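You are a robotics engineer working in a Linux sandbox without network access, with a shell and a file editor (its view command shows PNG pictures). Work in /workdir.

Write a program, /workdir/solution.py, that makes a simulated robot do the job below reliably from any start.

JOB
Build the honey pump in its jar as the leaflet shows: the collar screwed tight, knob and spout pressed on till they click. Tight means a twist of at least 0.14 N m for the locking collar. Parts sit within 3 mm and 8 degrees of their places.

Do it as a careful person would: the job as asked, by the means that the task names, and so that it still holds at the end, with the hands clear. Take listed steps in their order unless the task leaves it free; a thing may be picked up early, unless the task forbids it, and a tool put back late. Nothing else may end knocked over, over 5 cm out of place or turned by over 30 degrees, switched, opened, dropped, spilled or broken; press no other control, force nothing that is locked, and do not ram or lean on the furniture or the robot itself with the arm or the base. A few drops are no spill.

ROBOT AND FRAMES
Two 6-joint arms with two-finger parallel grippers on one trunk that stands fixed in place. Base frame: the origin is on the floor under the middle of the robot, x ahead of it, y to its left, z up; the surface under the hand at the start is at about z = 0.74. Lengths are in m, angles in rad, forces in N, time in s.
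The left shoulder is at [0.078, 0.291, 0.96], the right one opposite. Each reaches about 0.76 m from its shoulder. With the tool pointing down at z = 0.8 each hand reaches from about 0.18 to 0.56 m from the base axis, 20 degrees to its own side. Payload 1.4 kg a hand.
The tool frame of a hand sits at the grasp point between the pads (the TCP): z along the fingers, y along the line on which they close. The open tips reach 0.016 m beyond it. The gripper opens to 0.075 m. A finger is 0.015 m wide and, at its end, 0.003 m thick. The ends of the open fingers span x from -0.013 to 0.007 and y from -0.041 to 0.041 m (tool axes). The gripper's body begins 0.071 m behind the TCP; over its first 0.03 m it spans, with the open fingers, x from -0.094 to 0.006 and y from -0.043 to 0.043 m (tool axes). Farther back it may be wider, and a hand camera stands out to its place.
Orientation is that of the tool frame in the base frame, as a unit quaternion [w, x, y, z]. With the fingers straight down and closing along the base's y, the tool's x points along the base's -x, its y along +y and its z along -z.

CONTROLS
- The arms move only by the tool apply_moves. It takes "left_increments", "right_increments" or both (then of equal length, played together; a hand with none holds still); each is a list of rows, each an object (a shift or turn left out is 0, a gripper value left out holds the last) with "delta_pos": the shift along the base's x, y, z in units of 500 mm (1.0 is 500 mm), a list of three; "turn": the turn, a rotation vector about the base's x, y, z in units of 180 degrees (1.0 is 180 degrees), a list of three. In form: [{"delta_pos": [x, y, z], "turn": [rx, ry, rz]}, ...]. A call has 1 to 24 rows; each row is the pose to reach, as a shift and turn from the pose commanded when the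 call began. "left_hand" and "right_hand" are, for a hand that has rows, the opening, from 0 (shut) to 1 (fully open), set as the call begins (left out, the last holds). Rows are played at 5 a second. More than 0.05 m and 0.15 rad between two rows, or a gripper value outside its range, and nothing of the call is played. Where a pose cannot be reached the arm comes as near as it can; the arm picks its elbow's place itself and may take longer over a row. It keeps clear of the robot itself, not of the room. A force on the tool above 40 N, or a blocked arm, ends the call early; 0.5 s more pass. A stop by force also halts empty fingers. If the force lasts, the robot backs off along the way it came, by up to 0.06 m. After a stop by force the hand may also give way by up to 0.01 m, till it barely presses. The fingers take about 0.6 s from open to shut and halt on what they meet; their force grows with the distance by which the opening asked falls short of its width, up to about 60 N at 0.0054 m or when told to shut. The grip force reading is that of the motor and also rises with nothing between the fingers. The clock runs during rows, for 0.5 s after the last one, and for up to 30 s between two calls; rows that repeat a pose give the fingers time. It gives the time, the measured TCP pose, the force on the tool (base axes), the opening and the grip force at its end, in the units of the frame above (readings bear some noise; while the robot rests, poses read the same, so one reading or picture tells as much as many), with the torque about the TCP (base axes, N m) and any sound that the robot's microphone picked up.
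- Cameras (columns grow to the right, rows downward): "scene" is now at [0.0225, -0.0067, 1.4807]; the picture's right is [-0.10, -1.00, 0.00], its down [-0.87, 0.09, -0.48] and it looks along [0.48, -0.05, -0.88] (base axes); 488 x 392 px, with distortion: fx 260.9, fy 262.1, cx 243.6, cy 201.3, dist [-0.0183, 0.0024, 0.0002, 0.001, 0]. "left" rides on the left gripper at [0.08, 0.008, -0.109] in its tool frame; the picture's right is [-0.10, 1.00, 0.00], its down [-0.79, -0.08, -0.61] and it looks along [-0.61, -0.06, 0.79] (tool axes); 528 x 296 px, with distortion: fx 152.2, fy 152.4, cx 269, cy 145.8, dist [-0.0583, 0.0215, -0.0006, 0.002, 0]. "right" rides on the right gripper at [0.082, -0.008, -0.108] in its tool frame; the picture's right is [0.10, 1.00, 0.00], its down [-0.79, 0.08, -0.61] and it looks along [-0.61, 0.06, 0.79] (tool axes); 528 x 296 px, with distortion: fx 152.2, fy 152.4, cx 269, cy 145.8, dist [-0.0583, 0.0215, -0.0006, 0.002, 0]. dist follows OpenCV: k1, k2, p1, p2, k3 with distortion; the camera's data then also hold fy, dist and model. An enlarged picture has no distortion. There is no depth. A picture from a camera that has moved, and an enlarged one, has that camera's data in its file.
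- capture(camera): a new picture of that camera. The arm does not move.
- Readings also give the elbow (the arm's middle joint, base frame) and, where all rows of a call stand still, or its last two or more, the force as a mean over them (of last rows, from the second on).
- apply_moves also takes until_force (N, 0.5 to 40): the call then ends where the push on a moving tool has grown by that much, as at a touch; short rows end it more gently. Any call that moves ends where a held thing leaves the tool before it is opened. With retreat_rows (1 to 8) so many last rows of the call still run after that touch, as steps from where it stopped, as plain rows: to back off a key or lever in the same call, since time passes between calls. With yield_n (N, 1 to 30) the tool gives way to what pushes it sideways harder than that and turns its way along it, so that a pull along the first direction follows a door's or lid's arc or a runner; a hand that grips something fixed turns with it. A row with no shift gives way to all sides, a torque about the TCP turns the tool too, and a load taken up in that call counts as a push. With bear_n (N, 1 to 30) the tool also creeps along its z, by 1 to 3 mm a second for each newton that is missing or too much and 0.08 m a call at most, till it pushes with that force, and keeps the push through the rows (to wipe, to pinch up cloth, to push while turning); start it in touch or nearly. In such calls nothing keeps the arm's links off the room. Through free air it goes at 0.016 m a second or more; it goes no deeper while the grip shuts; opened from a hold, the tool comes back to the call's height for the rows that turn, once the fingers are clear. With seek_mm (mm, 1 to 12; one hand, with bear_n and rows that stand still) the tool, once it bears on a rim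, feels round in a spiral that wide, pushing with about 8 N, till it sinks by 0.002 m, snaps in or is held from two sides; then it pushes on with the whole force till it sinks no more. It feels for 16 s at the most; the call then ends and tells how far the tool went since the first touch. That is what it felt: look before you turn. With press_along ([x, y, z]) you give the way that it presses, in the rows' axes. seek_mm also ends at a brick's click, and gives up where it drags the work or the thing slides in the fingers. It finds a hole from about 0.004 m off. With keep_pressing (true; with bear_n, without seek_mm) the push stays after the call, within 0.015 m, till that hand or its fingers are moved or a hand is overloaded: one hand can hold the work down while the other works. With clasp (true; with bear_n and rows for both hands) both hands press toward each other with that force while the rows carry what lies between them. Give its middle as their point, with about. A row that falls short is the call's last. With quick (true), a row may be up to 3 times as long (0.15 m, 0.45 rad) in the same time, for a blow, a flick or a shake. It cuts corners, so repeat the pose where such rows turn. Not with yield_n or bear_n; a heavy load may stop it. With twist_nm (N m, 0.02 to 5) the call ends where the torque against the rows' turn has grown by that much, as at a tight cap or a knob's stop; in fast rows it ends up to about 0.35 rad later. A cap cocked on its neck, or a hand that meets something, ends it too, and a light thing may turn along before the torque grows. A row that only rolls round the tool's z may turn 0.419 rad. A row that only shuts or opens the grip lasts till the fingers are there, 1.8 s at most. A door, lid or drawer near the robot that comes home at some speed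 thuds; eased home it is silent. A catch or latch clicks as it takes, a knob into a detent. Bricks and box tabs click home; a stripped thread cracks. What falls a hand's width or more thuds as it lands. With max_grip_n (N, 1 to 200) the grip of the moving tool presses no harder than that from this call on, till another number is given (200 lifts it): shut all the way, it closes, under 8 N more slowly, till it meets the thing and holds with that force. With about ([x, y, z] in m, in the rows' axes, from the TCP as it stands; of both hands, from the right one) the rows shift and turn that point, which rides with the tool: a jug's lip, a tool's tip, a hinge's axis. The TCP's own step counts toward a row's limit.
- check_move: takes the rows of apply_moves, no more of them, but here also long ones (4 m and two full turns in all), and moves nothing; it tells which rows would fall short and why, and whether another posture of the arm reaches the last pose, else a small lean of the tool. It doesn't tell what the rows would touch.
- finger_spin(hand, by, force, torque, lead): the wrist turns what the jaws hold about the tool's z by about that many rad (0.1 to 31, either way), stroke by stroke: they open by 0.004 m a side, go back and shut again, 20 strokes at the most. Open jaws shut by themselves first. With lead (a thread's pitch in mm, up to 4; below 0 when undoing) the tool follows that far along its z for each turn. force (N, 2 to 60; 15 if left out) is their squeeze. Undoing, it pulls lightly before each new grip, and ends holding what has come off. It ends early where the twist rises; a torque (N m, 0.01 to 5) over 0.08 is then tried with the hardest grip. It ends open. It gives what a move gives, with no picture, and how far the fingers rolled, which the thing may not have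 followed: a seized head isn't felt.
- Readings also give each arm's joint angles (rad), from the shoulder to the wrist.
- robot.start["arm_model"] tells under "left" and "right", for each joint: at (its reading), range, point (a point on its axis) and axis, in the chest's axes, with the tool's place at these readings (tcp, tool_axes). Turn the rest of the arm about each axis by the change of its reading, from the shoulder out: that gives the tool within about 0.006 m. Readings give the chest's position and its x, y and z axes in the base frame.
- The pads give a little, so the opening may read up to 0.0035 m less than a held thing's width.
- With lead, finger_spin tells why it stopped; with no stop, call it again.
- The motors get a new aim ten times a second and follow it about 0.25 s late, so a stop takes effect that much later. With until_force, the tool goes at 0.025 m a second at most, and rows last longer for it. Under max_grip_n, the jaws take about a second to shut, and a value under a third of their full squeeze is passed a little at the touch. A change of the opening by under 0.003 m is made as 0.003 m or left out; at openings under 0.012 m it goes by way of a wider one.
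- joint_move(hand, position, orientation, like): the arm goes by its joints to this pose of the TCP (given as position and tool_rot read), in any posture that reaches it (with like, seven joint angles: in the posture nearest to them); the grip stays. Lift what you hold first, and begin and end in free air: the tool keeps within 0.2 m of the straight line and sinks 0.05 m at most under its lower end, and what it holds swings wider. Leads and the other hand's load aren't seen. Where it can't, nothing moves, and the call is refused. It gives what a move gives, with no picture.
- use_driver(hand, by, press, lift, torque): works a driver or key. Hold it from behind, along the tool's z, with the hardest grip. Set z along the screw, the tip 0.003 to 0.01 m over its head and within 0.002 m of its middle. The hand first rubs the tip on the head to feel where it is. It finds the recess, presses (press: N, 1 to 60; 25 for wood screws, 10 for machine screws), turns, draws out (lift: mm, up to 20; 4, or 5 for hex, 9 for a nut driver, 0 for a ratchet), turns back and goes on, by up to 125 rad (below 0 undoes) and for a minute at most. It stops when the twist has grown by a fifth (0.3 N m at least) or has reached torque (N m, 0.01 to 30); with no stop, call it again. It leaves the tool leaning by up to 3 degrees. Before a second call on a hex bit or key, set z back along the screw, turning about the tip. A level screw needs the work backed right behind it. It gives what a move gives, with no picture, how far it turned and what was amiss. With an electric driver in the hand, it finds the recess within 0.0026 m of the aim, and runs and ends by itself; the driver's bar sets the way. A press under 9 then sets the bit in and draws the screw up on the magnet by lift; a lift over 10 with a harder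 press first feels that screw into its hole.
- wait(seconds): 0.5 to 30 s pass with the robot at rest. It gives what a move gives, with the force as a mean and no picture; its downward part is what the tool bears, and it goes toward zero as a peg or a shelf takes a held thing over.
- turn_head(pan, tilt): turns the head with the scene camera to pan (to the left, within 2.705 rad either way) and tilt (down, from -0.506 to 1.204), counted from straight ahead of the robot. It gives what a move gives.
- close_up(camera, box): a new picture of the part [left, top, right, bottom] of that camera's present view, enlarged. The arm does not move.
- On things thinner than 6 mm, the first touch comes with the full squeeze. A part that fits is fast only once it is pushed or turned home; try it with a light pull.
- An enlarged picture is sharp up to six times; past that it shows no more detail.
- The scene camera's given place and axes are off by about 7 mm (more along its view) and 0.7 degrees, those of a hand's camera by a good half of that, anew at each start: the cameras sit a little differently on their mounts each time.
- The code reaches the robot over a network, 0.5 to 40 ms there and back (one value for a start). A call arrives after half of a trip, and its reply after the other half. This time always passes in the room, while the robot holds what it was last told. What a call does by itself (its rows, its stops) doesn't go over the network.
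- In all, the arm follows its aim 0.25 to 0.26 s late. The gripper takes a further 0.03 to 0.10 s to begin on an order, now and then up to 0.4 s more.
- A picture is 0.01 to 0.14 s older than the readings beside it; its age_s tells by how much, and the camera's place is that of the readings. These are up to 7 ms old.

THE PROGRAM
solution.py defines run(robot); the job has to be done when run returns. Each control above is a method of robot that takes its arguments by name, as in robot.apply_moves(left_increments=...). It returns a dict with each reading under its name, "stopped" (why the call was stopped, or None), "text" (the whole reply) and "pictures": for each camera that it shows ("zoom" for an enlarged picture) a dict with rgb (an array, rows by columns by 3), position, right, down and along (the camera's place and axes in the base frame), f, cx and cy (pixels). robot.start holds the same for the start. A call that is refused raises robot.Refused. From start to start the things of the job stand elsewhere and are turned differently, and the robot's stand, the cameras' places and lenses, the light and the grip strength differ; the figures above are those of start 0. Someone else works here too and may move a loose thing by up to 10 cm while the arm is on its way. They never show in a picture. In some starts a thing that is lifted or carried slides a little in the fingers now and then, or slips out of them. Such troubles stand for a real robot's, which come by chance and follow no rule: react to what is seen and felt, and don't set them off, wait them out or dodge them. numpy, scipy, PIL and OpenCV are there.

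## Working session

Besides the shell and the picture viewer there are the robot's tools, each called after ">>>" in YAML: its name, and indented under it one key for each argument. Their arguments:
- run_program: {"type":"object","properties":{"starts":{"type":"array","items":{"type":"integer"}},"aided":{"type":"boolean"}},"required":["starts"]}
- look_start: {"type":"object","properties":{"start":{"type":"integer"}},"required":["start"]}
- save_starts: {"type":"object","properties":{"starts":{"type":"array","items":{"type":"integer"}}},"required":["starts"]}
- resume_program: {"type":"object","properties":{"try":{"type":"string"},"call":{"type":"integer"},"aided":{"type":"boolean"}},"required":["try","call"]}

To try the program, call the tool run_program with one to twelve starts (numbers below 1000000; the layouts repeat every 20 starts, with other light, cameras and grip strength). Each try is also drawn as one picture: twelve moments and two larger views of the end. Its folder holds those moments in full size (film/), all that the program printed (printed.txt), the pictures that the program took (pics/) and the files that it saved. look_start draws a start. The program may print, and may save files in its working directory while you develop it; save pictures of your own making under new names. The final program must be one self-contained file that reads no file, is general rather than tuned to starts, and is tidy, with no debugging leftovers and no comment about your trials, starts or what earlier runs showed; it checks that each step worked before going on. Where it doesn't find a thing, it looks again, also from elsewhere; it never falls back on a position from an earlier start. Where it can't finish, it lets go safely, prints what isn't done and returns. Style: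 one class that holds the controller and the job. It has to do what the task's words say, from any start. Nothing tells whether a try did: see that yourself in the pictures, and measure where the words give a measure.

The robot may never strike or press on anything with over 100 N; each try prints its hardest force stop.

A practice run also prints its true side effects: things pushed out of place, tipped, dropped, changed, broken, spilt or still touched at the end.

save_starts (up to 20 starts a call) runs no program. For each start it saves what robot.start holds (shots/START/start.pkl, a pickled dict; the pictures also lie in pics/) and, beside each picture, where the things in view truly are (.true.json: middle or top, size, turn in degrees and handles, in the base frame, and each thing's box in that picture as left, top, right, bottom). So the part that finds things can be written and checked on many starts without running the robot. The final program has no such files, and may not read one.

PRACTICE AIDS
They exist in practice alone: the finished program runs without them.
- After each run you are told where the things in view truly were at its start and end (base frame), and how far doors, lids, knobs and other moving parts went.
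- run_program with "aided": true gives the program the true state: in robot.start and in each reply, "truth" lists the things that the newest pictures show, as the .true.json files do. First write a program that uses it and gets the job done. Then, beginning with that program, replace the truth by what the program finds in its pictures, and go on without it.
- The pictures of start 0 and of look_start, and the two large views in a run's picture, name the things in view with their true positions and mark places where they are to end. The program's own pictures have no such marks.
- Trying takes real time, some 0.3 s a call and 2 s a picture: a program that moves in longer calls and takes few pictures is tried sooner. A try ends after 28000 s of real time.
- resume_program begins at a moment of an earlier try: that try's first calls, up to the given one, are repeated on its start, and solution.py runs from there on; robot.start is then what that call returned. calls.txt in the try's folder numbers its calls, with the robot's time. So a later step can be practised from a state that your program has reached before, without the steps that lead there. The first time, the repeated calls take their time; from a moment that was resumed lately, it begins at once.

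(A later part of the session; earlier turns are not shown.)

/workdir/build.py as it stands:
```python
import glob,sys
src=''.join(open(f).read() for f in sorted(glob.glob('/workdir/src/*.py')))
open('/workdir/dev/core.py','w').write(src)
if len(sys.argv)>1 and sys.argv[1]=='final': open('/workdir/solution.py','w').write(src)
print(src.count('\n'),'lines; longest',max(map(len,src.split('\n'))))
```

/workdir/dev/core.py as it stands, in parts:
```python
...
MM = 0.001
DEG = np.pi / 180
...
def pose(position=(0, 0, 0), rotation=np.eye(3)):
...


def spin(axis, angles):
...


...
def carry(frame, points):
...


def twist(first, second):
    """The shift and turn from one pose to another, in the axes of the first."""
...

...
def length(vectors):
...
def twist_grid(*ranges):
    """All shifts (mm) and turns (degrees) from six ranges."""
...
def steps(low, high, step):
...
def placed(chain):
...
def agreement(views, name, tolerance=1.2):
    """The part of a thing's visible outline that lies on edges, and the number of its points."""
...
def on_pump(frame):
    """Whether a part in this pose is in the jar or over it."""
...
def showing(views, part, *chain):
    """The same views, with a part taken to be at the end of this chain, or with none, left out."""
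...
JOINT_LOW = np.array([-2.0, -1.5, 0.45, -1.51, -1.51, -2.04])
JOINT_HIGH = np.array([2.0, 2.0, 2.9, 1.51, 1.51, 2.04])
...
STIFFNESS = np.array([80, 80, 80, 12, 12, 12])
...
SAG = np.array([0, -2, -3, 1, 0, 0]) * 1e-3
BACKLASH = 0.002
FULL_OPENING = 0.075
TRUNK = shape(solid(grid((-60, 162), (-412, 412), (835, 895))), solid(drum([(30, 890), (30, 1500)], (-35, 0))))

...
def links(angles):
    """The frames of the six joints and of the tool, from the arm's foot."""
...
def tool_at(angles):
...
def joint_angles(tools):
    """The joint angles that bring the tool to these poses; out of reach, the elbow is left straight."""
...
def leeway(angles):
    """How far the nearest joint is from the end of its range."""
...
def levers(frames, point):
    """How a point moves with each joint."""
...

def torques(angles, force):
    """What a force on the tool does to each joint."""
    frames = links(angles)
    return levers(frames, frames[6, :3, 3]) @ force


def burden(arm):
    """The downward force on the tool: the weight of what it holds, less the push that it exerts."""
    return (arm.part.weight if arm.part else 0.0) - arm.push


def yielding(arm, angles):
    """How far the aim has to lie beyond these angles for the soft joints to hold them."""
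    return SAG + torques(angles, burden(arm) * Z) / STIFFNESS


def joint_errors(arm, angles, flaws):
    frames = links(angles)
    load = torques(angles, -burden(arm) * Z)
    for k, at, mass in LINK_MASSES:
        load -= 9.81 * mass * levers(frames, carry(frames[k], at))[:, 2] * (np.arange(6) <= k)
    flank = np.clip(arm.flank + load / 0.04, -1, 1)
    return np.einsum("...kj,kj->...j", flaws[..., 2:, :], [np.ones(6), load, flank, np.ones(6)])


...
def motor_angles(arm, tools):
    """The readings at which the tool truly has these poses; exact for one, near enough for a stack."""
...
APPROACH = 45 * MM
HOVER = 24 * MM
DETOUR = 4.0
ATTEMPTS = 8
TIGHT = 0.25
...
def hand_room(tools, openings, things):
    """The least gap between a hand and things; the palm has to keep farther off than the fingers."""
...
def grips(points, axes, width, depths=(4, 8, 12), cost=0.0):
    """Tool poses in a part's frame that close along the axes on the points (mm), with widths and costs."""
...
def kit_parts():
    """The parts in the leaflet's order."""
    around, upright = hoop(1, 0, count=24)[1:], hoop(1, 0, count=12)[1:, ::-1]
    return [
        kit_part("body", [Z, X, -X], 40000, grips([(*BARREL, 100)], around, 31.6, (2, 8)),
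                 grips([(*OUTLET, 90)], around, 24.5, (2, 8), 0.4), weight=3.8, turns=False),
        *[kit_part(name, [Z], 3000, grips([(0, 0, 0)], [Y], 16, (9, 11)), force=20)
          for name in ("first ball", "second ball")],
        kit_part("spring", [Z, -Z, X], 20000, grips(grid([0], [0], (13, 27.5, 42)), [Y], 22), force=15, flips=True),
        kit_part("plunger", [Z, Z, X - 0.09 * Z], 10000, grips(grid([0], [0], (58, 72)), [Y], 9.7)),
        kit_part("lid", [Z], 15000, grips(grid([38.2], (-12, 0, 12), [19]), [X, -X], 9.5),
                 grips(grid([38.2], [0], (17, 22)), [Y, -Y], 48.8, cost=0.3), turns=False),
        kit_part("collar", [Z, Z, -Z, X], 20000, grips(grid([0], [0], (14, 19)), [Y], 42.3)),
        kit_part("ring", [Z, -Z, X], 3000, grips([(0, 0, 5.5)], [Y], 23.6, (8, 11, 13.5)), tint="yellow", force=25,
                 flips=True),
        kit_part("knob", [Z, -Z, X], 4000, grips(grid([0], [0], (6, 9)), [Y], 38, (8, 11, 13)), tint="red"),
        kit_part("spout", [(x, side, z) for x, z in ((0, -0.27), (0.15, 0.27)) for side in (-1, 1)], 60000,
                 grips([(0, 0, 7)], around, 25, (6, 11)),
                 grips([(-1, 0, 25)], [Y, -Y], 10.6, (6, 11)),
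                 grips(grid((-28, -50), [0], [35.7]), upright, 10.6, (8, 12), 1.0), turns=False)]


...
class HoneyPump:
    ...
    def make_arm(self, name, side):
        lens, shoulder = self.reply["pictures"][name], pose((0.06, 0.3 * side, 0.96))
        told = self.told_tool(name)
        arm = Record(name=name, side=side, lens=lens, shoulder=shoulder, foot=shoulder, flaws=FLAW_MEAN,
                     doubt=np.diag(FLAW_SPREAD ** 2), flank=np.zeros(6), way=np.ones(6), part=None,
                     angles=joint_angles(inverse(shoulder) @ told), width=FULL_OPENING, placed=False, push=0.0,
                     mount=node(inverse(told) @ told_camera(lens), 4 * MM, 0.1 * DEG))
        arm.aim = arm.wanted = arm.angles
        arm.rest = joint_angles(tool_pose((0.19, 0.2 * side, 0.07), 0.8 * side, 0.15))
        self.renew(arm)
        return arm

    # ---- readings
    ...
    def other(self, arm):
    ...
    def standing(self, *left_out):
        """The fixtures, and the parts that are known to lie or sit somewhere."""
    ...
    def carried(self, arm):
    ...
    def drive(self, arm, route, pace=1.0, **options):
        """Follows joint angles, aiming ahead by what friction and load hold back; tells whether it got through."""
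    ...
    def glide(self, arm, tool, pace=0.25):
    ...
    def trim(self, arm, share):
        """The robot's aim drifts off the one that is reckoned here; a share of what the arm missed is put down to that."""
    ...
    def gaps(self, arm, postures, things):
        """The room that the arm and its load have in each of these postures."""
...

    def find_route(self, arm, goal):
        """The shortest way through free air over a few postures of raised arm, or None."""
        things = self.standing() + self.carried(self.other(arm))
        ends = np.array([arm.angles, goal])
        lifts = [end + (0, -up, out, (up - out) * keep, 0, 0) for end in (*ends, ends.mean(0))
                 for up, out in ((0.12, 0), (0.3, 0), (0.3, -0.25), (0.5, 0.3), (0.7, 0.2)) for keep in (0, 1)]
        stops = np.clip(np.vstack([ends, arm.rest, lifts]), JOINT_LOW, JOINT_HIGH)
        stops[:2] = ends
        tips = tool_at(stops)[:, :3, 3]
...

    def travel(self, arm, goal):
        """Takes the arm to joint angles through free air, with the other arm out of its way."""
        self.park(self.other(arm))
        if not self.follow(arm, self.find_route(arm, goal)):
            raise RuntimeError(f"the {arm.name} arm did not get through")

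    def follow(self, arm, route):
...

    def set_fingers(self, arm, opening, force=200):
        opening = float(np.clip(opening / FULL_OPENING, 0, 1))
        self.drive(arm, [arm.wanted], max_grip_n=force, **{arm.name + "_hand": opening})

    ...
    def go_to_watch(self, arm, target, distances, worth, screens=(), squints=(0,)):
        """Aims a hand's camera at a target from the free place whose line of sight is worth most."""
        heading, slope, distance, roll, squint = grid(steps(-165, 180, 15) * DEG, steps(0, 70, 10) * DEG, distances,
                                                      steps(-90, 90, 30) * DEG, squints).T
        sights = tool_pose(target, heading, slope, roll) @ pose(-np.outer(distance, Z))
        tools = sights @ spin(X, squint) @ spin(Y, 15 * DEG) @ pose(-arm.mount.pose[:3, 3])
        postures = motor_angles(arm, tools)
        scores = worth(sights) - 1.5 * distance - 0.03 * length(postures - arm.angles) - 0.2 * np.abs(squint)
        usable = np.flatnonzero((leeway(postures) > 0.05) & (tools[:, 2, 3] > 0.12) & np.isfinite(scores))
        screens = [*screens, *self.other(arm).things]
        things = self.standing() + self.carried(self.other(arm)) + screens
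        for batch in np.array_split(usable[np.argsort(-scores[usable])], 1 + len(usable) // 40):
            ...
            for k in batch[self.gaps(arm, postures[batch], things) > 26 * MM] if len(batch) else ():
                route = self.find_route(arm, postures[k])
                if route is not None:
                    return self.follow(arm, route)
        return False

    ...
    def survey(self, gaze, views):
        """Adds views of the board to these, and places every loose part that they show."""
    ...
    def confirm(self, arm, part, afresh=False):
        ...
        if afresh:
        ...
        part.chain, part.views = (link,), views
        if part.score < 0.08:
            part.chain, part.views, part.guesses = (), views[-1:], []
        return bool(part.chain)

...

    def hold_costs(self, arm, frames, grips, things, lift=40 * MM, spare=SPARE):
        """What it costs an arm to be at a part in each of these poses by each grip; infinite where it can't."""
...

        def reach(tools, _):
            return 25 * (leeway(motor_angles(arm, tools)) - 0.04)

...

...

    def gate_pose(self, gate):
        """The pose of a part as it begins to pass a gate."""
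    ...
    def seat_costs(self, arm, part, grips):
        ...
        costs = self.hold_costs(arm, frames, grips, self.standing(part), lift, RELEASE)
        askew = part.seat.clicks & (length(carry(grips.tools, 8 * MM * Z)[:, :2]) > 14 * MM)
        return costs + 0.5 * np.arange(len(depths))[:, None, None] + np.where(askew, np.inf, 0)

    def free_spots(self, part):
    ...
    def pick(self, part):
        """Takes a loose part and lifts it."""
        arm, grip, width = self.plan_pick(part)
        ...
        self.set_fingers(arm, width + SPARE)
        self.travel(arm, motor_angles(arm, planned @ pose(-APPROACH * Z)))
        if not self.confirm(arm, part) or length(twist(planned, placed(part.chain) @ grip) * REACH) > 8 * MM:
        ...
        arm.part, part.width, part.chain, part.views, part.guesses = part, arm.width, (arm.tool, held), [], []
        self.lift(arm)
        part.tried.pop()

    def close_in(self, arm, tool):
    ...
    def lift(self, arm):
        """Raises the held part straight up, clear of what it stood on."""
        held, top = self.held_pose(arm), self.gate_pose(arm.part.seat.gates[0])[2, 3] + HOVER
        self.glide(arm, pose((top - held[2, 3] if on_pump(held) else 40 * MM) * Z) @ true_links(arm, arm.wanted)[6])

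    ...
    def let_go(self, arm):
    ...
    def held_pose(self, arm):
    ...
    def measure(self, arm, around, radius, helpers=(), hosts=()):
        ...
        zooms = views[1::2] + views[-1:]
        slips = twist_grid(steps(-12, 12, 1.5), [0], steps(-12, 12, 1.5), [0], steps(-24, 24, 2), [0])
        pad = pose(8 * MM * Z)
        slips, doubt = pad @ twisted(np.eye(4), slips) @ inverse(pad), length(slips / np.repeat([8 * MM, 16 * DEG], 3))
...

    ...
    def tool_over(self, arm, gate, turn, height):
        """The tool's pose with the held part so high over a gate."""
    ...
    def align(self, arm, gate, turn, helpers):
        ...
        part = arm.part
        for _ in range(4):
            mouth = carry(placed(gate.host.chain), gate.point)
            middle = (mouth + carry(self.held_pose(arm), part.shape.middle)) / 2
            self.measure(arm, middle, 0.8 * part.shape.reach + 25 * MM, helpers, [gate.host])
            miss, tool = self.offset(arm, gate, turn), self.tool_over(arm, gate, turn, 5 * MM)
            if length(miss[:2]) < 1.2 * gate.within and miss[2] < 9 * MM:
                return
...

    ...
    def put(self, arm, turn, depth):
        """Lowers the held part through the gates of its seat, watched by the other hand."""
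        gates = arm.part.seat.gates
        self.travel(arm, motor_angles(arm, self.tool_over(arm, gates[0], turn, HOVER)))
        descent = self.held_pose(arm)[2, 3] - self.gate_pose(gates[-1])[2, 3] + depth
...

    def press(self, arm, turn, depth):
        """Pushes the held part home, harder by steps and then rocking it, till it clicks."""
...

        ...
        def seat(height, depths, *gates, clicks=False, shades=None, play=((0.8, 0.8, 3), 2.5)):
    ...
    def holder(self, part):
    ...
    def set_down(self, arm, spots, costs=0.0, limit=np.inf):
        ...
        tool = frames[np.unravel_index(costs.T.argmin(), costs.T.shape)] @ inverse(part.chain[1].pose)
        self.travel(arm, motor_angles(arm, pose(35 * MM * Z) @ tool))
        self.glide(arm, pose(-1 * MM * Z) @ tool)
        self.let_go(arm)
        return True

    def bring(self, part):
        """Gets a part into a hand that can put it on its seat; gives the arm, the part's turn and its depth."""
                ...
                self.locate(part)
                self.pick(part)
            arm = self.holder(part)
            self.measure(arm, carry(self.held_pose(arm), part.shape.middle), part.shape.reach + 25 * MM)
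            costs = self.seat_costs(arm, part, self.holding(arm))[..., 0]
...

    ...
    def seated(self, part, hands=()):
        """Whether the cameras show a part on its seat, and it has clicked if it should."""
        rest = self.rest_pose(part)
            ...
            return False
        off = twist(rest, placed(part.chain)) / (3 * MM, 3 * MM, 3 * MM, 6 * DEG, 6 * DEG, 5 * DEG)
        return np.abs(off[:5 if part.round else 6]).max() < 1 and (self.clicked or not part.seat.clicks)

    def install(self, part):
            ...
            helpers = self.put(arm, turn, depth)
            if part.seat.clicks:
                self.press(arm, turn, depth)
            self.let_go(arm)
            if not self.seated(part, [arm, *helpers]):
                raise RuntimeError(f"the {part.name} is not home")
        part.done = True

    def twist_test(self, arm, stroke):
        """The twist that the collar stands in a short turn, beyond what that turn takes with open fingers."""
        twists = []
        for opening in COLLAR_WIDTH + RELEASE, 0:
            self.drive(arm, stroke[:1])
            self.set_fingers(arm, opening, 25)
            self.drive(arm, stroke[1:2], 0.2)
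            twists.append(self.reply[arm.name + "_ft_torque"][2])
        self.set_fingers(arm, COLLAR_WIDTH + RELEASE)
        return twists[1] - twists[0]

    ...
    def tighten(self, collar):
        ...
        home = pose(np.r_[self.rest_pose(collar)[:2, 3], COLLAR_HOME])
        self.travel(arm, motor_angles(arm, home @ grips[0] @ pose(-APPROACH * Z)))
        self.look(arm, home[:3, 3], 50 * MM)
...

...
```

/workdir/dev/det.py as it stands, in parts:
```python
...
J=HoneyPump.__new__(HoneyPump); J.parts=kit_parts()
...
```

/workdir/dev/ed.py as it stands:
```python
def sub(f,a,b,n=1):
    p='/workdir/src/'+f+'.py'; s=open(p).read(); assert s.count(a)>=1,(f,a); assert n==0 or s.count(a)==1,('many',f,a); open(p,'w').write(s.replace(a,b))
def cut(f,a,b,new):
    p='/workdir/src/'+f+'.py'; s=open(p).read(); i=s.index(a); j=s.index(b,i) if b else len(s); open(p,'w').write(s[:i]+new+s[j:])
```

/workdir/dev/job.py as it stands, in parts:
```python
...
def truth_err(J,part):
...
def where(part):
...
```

```bash
cd /workdir && sed 's/  */ /g; s/\[ /[/g; s/ \]/]/g' runs/047_start9/log.txt | grep -v "^left_\|^right_\|^chest\|^head" | cut -c1-260
```

```text
[238] confirm plunger right 0.31 1.0/0 [0. -0.3 0. 0. -0. 138.9]
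[-0.6869 0.4868 2.1905 -0.4887 -0.0157 -0.0237]
[248] line_up 3 [5. -0.2 0.3] -> [0.6 -0.8 -0.2]
[250] grasp 9.7 -> 8.9 49N
[250] held t 432.9 pos [-88.8 182.3 73.7] tilt 55 head -40 lag 4 0.01 [-0. 0.01 -0.01 -0.01 0. -0.01] F [-0.2, 0.7, -0.1] [0.01, 0.01, -0.03]
[251] 10 t 434.6 pos [-88.1 181.8 72.9] tilt 55 head -40 lag 74 0.23 [-0. 0.06 0.03 0.14 0. -0.01] F [-2.7, 2.2, 12.2] [0.15, 0.04, 0.01]
[252] 14 t 435.9 pos [-88.5 181. 73.1] tilt 55 head -40 lag 103 0.32 [0. 0.08 0.05 0.19 0. -0.] F [-2.3, 1.6, 15.7] [0.2, 0.03, 0.06]
[253] !! ['stopped in row 4 (left hand): the arm was blocked; the commanded pose is now the measured one'] 
[254] 18 t 438.5 pos [-86.8 180.2 75.] tilt 56 head -40 lag 5 0.01 [-0. -0. -0. -0.01 -0. 0.] F [0.9, 0.0, -0.7] [-0.01, 0.02, -0.04]
[255] ease t 439.3 pos [-87.8 181.2 74.2] tilt 56 head -40 lag 2 0.01 [0. -0.01 -0. 0.02 -0.01 -0.] F [0.4, -0.4, -1.8] [-0.03, -0.06, -0.02]
[256] 10 t 440.6 pos [-81.7 176.4 72.9] tilt 58 head -40 lag 6 0.04 [-0. -0.02 -0.01 0.08 0. -0.01] F [-2.0, 2.1, 3.6] [0.08, 0.12, 0.01]
[257] 14 t 441.9 pos [-73.7 169.3 71.9] tilt 61 head -40 lag 16 0.10 [0. -0.06 -0.01 0.17 -0. -0.01] F [-2.0, 2.7, 6.3] [0.17, 0.12, -0.01]
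[258] 18 t 443.3 pos [-64.5 162.5 70.2] tilt 65 head -40 lag 28 0.16 [-0. -0.11 -0. 0.27 -0. -0.01] F [-2.6, 2.8, 9.5] [0.17, 0.07, 0.03]
[259] 22 t 444.6 pos [-53.1 152.4 68.7] tilt 69 head -40 lag 43 0.24 [0. -0.18 0.02 0.4 -0. -0.] F [-2.3, 1.8, 11.0] [0.16, 0.07, 0.04]
[260] 26 t 446.0 pos [-43.9 143.5 66.8] tilt 74 head -40 lag 56 0.32 [0. -0.25 0.04 0.53 -0.01 -0.] F [-3.8, 3.0, 13.7] [0.15, 0.09, 0.03]
[261] 30 t 447.3 pos [-38.7 140.2 65.2] tilt 76 head -40 lag 62 0.35 [0. -0.29 0.06 0.59 -0. -0.] F [-11.1, 8.2, 30.0] [2.27, 2.68, 0.04]
[262] ease t 448.3 pos [-87.3 180.2 71.6] tilt 56 head -40 lag 5 0.01 [0. -0.02 0. 0.02 -0. 0.] F [1.2, -0.5, -0.8] [-0.07, -0.07, -0.01]
[264] off t 450.8 pos [-117.2 204.2 95.3] tilt 55 head -40 lag 4 0.01 [-0. -0.02 0.01 0.02 0. -0.] F [0.8, -0.9, -0.1] [-0.01, -0.04, -0.03]
```

```bash
cd /workdir
python3 - <<'E'
import sys; sys.path.insert(0,'dev')
from ed import *
cut('e_arm','def yielding','def joint_errors','''def yielding(arm, angles):
    """How far the aim has to lie beyond these angles for the soft joints to hold them.

    A push that is too much for the wrist is leaned a little toward the way in which the hand points.
    """
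    frames = links(angles)
    slopes = levers(frames, frames[6, :3, 3])
    load = slopes[:, 2] * burden(arm)
    lean = np.linalg.lstsq(slopes[3:5, :2], load[3:5].clip(-WRIST_TORQUE, WRIST_TORQUE) - load[3:5], rcond=0.1)[0]
    return SAG + (load + slopes[:, :2] @ lean * min(1, 7 / (length(lean) + 1e-9))) / STIFFNESS


''')
cut('e_arm','def torques','def burden','')
sub('e_arm','''    load = torques(angles, -burden(arm) * Z)
''','''    load = -burden(arm) * levers(frames, frames[6, :3, 3])[:, 2]
''')
sub('e_arm','BACKLASH = 0.002\n','BACKLASH = 0.002\nWRIST_TORQUE, MOST_YIELD = 2.2, 0.215\n')
# routes
cut('g_control','    def find_route','    def travel','''    def find_route(self, arm, goal, strays=0):
        """The shortest way through free air over some postures of raised arm and some stray ones, or None."""
        things = self.standing() + self.carried(self.other(arm))
        ends = np.array([arm.angles, goal])
        room, tools = self.gaps(arm, ends, things) - 1.5 * MM, tool_at(ends)

        def clear(postures):
            from_ends = length(tool_at(postures)[:, None, :3, 3] - tools[:, :3, 3])
            return self.gaps(arm, postures, things) > np.minimum((room + 0.15 * from_ends).min(1), 22 * MM)
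        raised = joint_angles(pose(np.outer((0.03, 0.08, 0.14), Z))[:, None] @ tools).reshape(-1, 6)
        lifts = [end + (0, -up, out, (up - out) * keep, 0, 0) for end in (*ends, ends.mean(0))
                 for up, out in ((0.12, 0), (0.3, 0), (0.3, -0.25), (0.5, 0.3), (0.7, 0.2)) for keep in (0, 1)]
        stops = np.vstack([arm.rest, raised, lifts])
        stops = np.vstack([stops, self.chance.choice(stops, strays) + self.chance.normal(0, 0.15, (strays, 6))])
        stops = stops.clip(JOINT_LOW, JOINT_HIGH)
        stops = np.vstack([ends, stops[clear(stops)]])
        costs = length((stops[:, None] - stops) * (1, 1, 0.7, 0.4, 0.3, 0.2)) + 0.1
        checked = {}
        while len(checked) < 150 + 3 * strays:
            total, before = dijkstra(costs, indices=0, return_predecessors=True)
            if not np.isfinite(total[1]):
                break
            order = [1]
            while order[0]:
                order.insert(0, before[order[0]])
            for a, b in zip(order, order[1:]):
                if (a, b) not in checked:
                    checked[a, b] = clear(np.linspace(stops[a], stops[b], 3 + int(costs[a, b] / 0.025))).all()
                if not checked[a, b]:
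                    costs[a, b] = np.inf
                    break
            else:
                return stops[order[1:]]
        return None

''')
cut('g_control','    def travel','    def set_fingers','''    def follow(self, arm, goal, efforts=(0, 150)):
        """Takes the arm to joint angles through free air; tells whether it got there."""
        for strays in efforts:
            route = self.find_route(arm, goal, strays)
            if route is not None:
                arrived = self.drive(arm, route, 0.7 if arm.part else 1.0)
                self.trim(arm, 0.5 * arrived)
                return arrived
        return False

    def park(self, arm):
        if np.abs(arm.angles - arm.rest).max() > 0.1:
            self.follow(arm, arm.rest)

    def travel(self, arm, tool):
        """Takes the tool to a pose, with the other arm out of its way."""
        self.park(self.other(arm))
        if not self.follow(arm, motor_angles(arm, tool)):
            raise RuntimeError(f"the {arm.name} arm did not get through")

''')
sub('h_look','''                route = self.find_route(arm, postures[k])
                if route is not None:
                    return self.follow(arm, route)
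''','''                if self.follow(arm, postures[k], [0]):
                    return True
''')
sub('i_survey','''        if part.score < 0.08:
''','''        if part.score < 0.08 and agreement(showing(views[-1:], part, link), part.name)[0] < 0.45:
''')
# planning: closed fingers must be free too, and a press wants a short lever
sub('j_plan','''        askew = part.seat.clicks & (length(carry(grips.tools, 8 * MM * Z)[:, :2]) > 14 * MM)
        return costs + 0.5 * np.arange(len(depths))[:, None, None] + np.where(askew, np.inf, 0)
''','''        if part.seat.clicks:
            live = np.isfinite(costs) & (length(carry(grips.tools, 8 * MM * Z)[:, :2]) < 14 * MM)
            costs[live] += self.press_costs(arm, part, (frames[:, :, None] @ grips.tools)[live],
                                            np.broadcast_to(grips.widths, live.shape)[live])
            costs[~live] = np.inf
        return costs + 0.5 * np.arange(len(depths))[:, None, None]

    def press_costs(self, arm, part, tools, widths):
        """What it costs to press with the tool in these poses: the wrist is weak, and shut fingers must not catch."""
        if not len(tools):
            return 0.0
        frames = links(motor_angles(arm, tools))
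        lever = length((frames[:, 6] - frames[:, 3])[:, :2, 3])
        catching = hand_room(pose(-2 * MM * Z) @ tools, widths - 2 * MM, self.standing(part)) < 0
        return 3 * np.tanh((lever / 0.15) ** 2) + 2 * catching
''')
sub('k_handle','''        """Takes a loose part and lifts it."""''','''        """Takes hold of a part; gives the arm that has it."""''')
sub('k_handle','self.travel(arm, motor_angles(arm, planned @ pose(-APPROACH * Z)))','self.travel(arm, planned @ pose(-APPROACH * Z))')
sub('k_handle','''        self.lift(arm)
        part.tried.pop()
''','''        return arm
''')
sub('k_handle','(top - held[2, 3] if on_pump(held) else 40 * MM)','(top - held[2, 3] if on_pump(held) else LIFT)')
sub('j_plan','lift=40 * MM','lift=LIFT')
sub('f_grips','HOVER = 24 * MM\n','HOVER = 24 * MM\nLIFT = 45 * MM\n')
sub('k_handle','''        slips = twist_grid(steps(-12, 12, 1.5), [0], steps(-12, 12, 1.5), [0], steps(-24, 24, 2), [0])
''','''        pivots = [0] if "ball" in part.name else steps(-24, 24, 2)
        slips = twist_grid(steps(-12, 12, 1.5), [0], steps(-12, 12, 1.5), [0], pivots, [0])
''')
sub('k_handle','''        for _ in range(4):
            mouth = carry(placed(gate.host.chain), gate.point)
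''','''        for allowed in np.array([1.2, 1.2, 1.6, 2]) * gate.within:
            mouth = carry(placed(gate.host.chain), gate.point)
''')
sub('k_handle','length(miss[:2]) < 1.2 * gate.within and','length(miss[:2]) < allowed and')
sub('k_handle','self.travel(arm, motor_angles(arm, self.tool_over(arm, gates[0], turn, HOVER)))','self.travel(arm, self.tool_over(arm, gates[0], turn, HOVER))')
cut('k_handle','    def press',None,'''    def press(self, arm):
        """Pushes the held part home, harder by steps and then rocking it, till it clicks or the arm can do no more."""
        part, gate = arm.part, arm.part.seat.gates[-1]
        turn = part.symmetries[length(twist(self.gate_pose(gate) @ part.symmetries, self.held_pose(arm))[:, 3:]).argmin()]
        rocks = [spin(axis, 2.5 * DEG) for axis in (Y, -Y, X, -X)]
        for push, rock in [(push, np.eye(4)) for push in range(9, 34, 3)] + [(33, rock) for rock in rocks]:
            arm.push = push
            while np.abs(yielding(arm, arm.wanted)).max() > MOST_YIELD:
                arm.push -= 1
            if self.clicked or not self.glide(arm, self.tool_over(arm, gate, rock @ turn, -part.seat.depths[0])):
                break
        arm.push = 0.0
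        self.glide(arm, self.tool_over(arm, gate, turn, part.seat.height - self.gate_pose(gate)[2, 3]))
''')
sub('l_job','''        self.travel(arm, motor_angles(arm, pose(35 * MM * Z) @ tool))
        self.glide(arm, pose(-1 * MM * Z) @ tool)
''','''        self.travel(arm, pose(LIFT * Z) @ tool)
        self.glide(arm, pose(8 * MM * Z) @ tool)
        self.glide(arm, pose(-1 * MM * Z) @ tool, 0.06)
''')
sub('l_job','''                self.pick(part)
            arm = self.holder(part)
''','''                self.lift(self.pick(part))
                part.tried.pop()
            arm = self.holder(part)
''')
sub('l_job','''        """Whether the cameras show a part on its seat, and it has clicked if it should."""''','''        """Whether the cameras show a part on its seat; one that is yet to click may stand a little proud."""''')
cut('l_job','        off = twist(rest, placed(part.chain))','    def twist_test','''        proud = 2 * (part.seat.clicks and not self.clicked)
        off = twist(rest, placed(part.chain)) / np.r_[np.array([3, 3, 3 + proud]) * MM, np.array([6, 6, 5]) * DEG]
        return np.abs(off[:5 if part.round else 6]).max() < 1

    def leave(self, arm, helpers=()):
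        """Leaves the held part on its seat, pressed if it clicks, and sees that it is there."""
        part = arm.part
        if part.seat.clicks:
            self.press(arm)
        self.let_go(arm)
        if not self.seated(part, [arm, *helpers]):
            raise RuntimeError(f"the {part.name} is not home")

    def install(self, part):
        """Puts a part on its seat; if it doesn't click by the grip that brought it, it is gripped anew."""
        elsewhere = not part.offered or self.holder(part) or (part.chain and not on_pump(placed(part.chain)))
        if elsewhere or not self.seated(part):
            arm, turn, depth = self.bring(part)
            self.clicked, part.offered = False, True
            self.leave(arm, self.put(arm, turn, depth))
        if part.seat.clicks and not self.clicked:
            self.leave(self.pick(part))
            if not self.clicked:
                raise RuntimeError(f"the {part.name} has not clicked")
        part.done = True

''')
sub('l_job','self.travel(arm, motor_angles(arm, home @ grips[0] @ pose(-APPROACH * Z)))','self.travel(arm, home @ grips[0] @ pose(-APPROACH * Z))')
sub('f_grips','grips([(0, 0, 7)], around, 25, (6, 11))','grips([(0, 0, 8)], around, 25, (6, 11))')
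sub('f_grips','(48.8, cost=0.3), turns=False)' if 0 else '48.8, cost=0.3), turns=False)','48.8, cost=0.3), weight=1.0, turns=False)')
sub('j_plan','25 * (leeway(motor_angles(arm, tools)) - 0.04)','25 * (leeway(motor_angles(arm, tools)) - 0.04)')
E
python3 build.py; grep -n "torques(" dev/core.py dev/job.py
cat > dev/poses.py <<'E'
"""detects the parts in the saved surveys; keeps the candidate nearest to the truth -> /workdir/dev/poses.pkl"""
import sys; sys.path.insert(0,'/workdir/dev')
from det import *
G=[p.guesses for p in J.parts]; out={}
for lay in sel:
    V=load(lay); J.layout=lay; best={}
    for seed in range(3):
        J.chance=np.random.default_rng(seed)
        for p,g in zip(J.parts,G): p.chain=(); p.guesses=g+([best[p.name][1]] if p.name in best and best[p.name][0]<5 else [])
        J.look_over=lambda g: V
        J.survey(0,[])
        for p in J.parts:
            e=truth_err(J,p)
            if p.chain:
                c=float(e.split('/')[0])+abs(float(e.split('/')[1]))/4 if e else 0
                if p.name not in best or c<best[p.name][0]: best[p.name]=c,placed(p.chain)
        if len(best)==10 and max(b[0] for b in best.values())<5: break
    print(lay,{k:round(v[0],1) for k,v in best.items() if v[0]>4},len(best),flush=True)
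    pickle.dump({k:v[1] for k,v in best.items()},open(f'/workdir/dev/poses{lay}.pkl','wb'))
E
export OMP_NUM_THREADS=1 OPENBLAS_NUM_THREADS=1; (python3 dev/poses.py 0 1 2 3 4 5 6 7 8 9 > /tmp/p0.txt 2>&1 &  python3 dev/poses.py 10 11 12 13 14 15 16 17 18 19 > /tmp/p1.txt 2>&1; wait); cat /tmp/p0.txt /tmp/p1.txt
```

```text
1928 lines; longest 126
0 {} 10
1 {'knob': 5.2} 10
2 {} 10
3 {} 10
4 {} 10
5 {'spring': 352.6} 10
6 {} 10
7 {'knob': 4.8, 'spout': 8.6} 10
8 {} 10
9 {} 10
10 {} 10
11 {} 10
12 {} 10
13 {} 10
14 {} 10
15 {'spout': 4.3} 10
16 {} 10
17 {'knob': 27.7} 10
18 {} 10
19 {'spout': 10.8} 10
```

```bash
cd /workdir; ls; wc -l src/*.py; cat solution.py | head -30; cat build.py
```

```text
__pycache__
build.py
dev
kin0.py
lg
mont.py
old
pics
runs
shots
solution.py
src
start0
sv.py
tab.py
   103 src/a_head.py
    92 src/b_shapes.py
    77 src/c_parts.py
   303 src/d_vision.py
   215 src/d_wfind.py
   186 src/e_arm.py
    69 src/f_grips.py
   216 src/g_control.py
    98 src/h_look.py
   101 src/i_survey.py
   124 src/j_plan.py
   150 src/k_handle.py
   194 src/l_job.py
  1928 total
import sys; sys.path.insert(0,'/workdir/dev')
from job import *
import job
def run(robot):
    job.LOG[0]=open('log.txt','w')
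    spy,J=resume(robot,'041_start9/second_ball'); J.references=True; J.verbose=1
    def rep(arm,tag):
        t=twist(tool_at(arm.angles),tool_at(arm.aim)); r=J.reply
        P(J.tag(),tag,'t',r['time_s'],'pos',(arm.tool.pose[:3,3]/MM).round(1),desc(arm.tool.pose),'lag %.0f %.2f'%(length(t[:3])/MM,length(t[3:])),(arm.aim-arm.angles).round(2),'F',r[arm.name+'_wrist_force'],r[arm.name+'_ft_torque'])
    J.park(J.arms[1]); arm=J.arms[0]; p=J.kit.plunger
    J.locate(p); T=placed(p.chain)[:3,3]; T=tool_pose(T+.072*Z,-.7,55*DEG)@pose(np.array([2,0,-6])*MM); P(motor_angles(arm,T))
    J.set_fingers(arm,.024); J.travel(arm,motor_angles(arm,T@pose(-.045*Z))); J.look(arm,T[:3,3],.05); J.close_in(arm,T); J.grasp(arm,.0097,60); rep(arm,'held')
    q=arm.wanted
    for ff in (1,0):
      for push in (10,14,18,22,26,30):
        arm.push=push*ff; ok=J.drive(arm,[q]*4,1,bear_n=push,press_along=[0,0,-1]); rep(arm,push)
        if not ok: break
      arm.push=0; J.jump(arm,q); rep(arm,'ease')
    J.back_off(arm,.024); rep(arm,'off'); J.park(arm)
import glob,sys
src=''.join(open(f).read() for f in sorted(glob.glob('/workdir/src/*.py')))
open('/workdir/dev/core.py','w').write(src)
if len(sys.argv)>1 and sys.argv[1]=='final': open('/workdir/solution.py','w').write(src)
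print(src.count('\n'),'lines; longest',max(map(len,src.split('\n'))))
```

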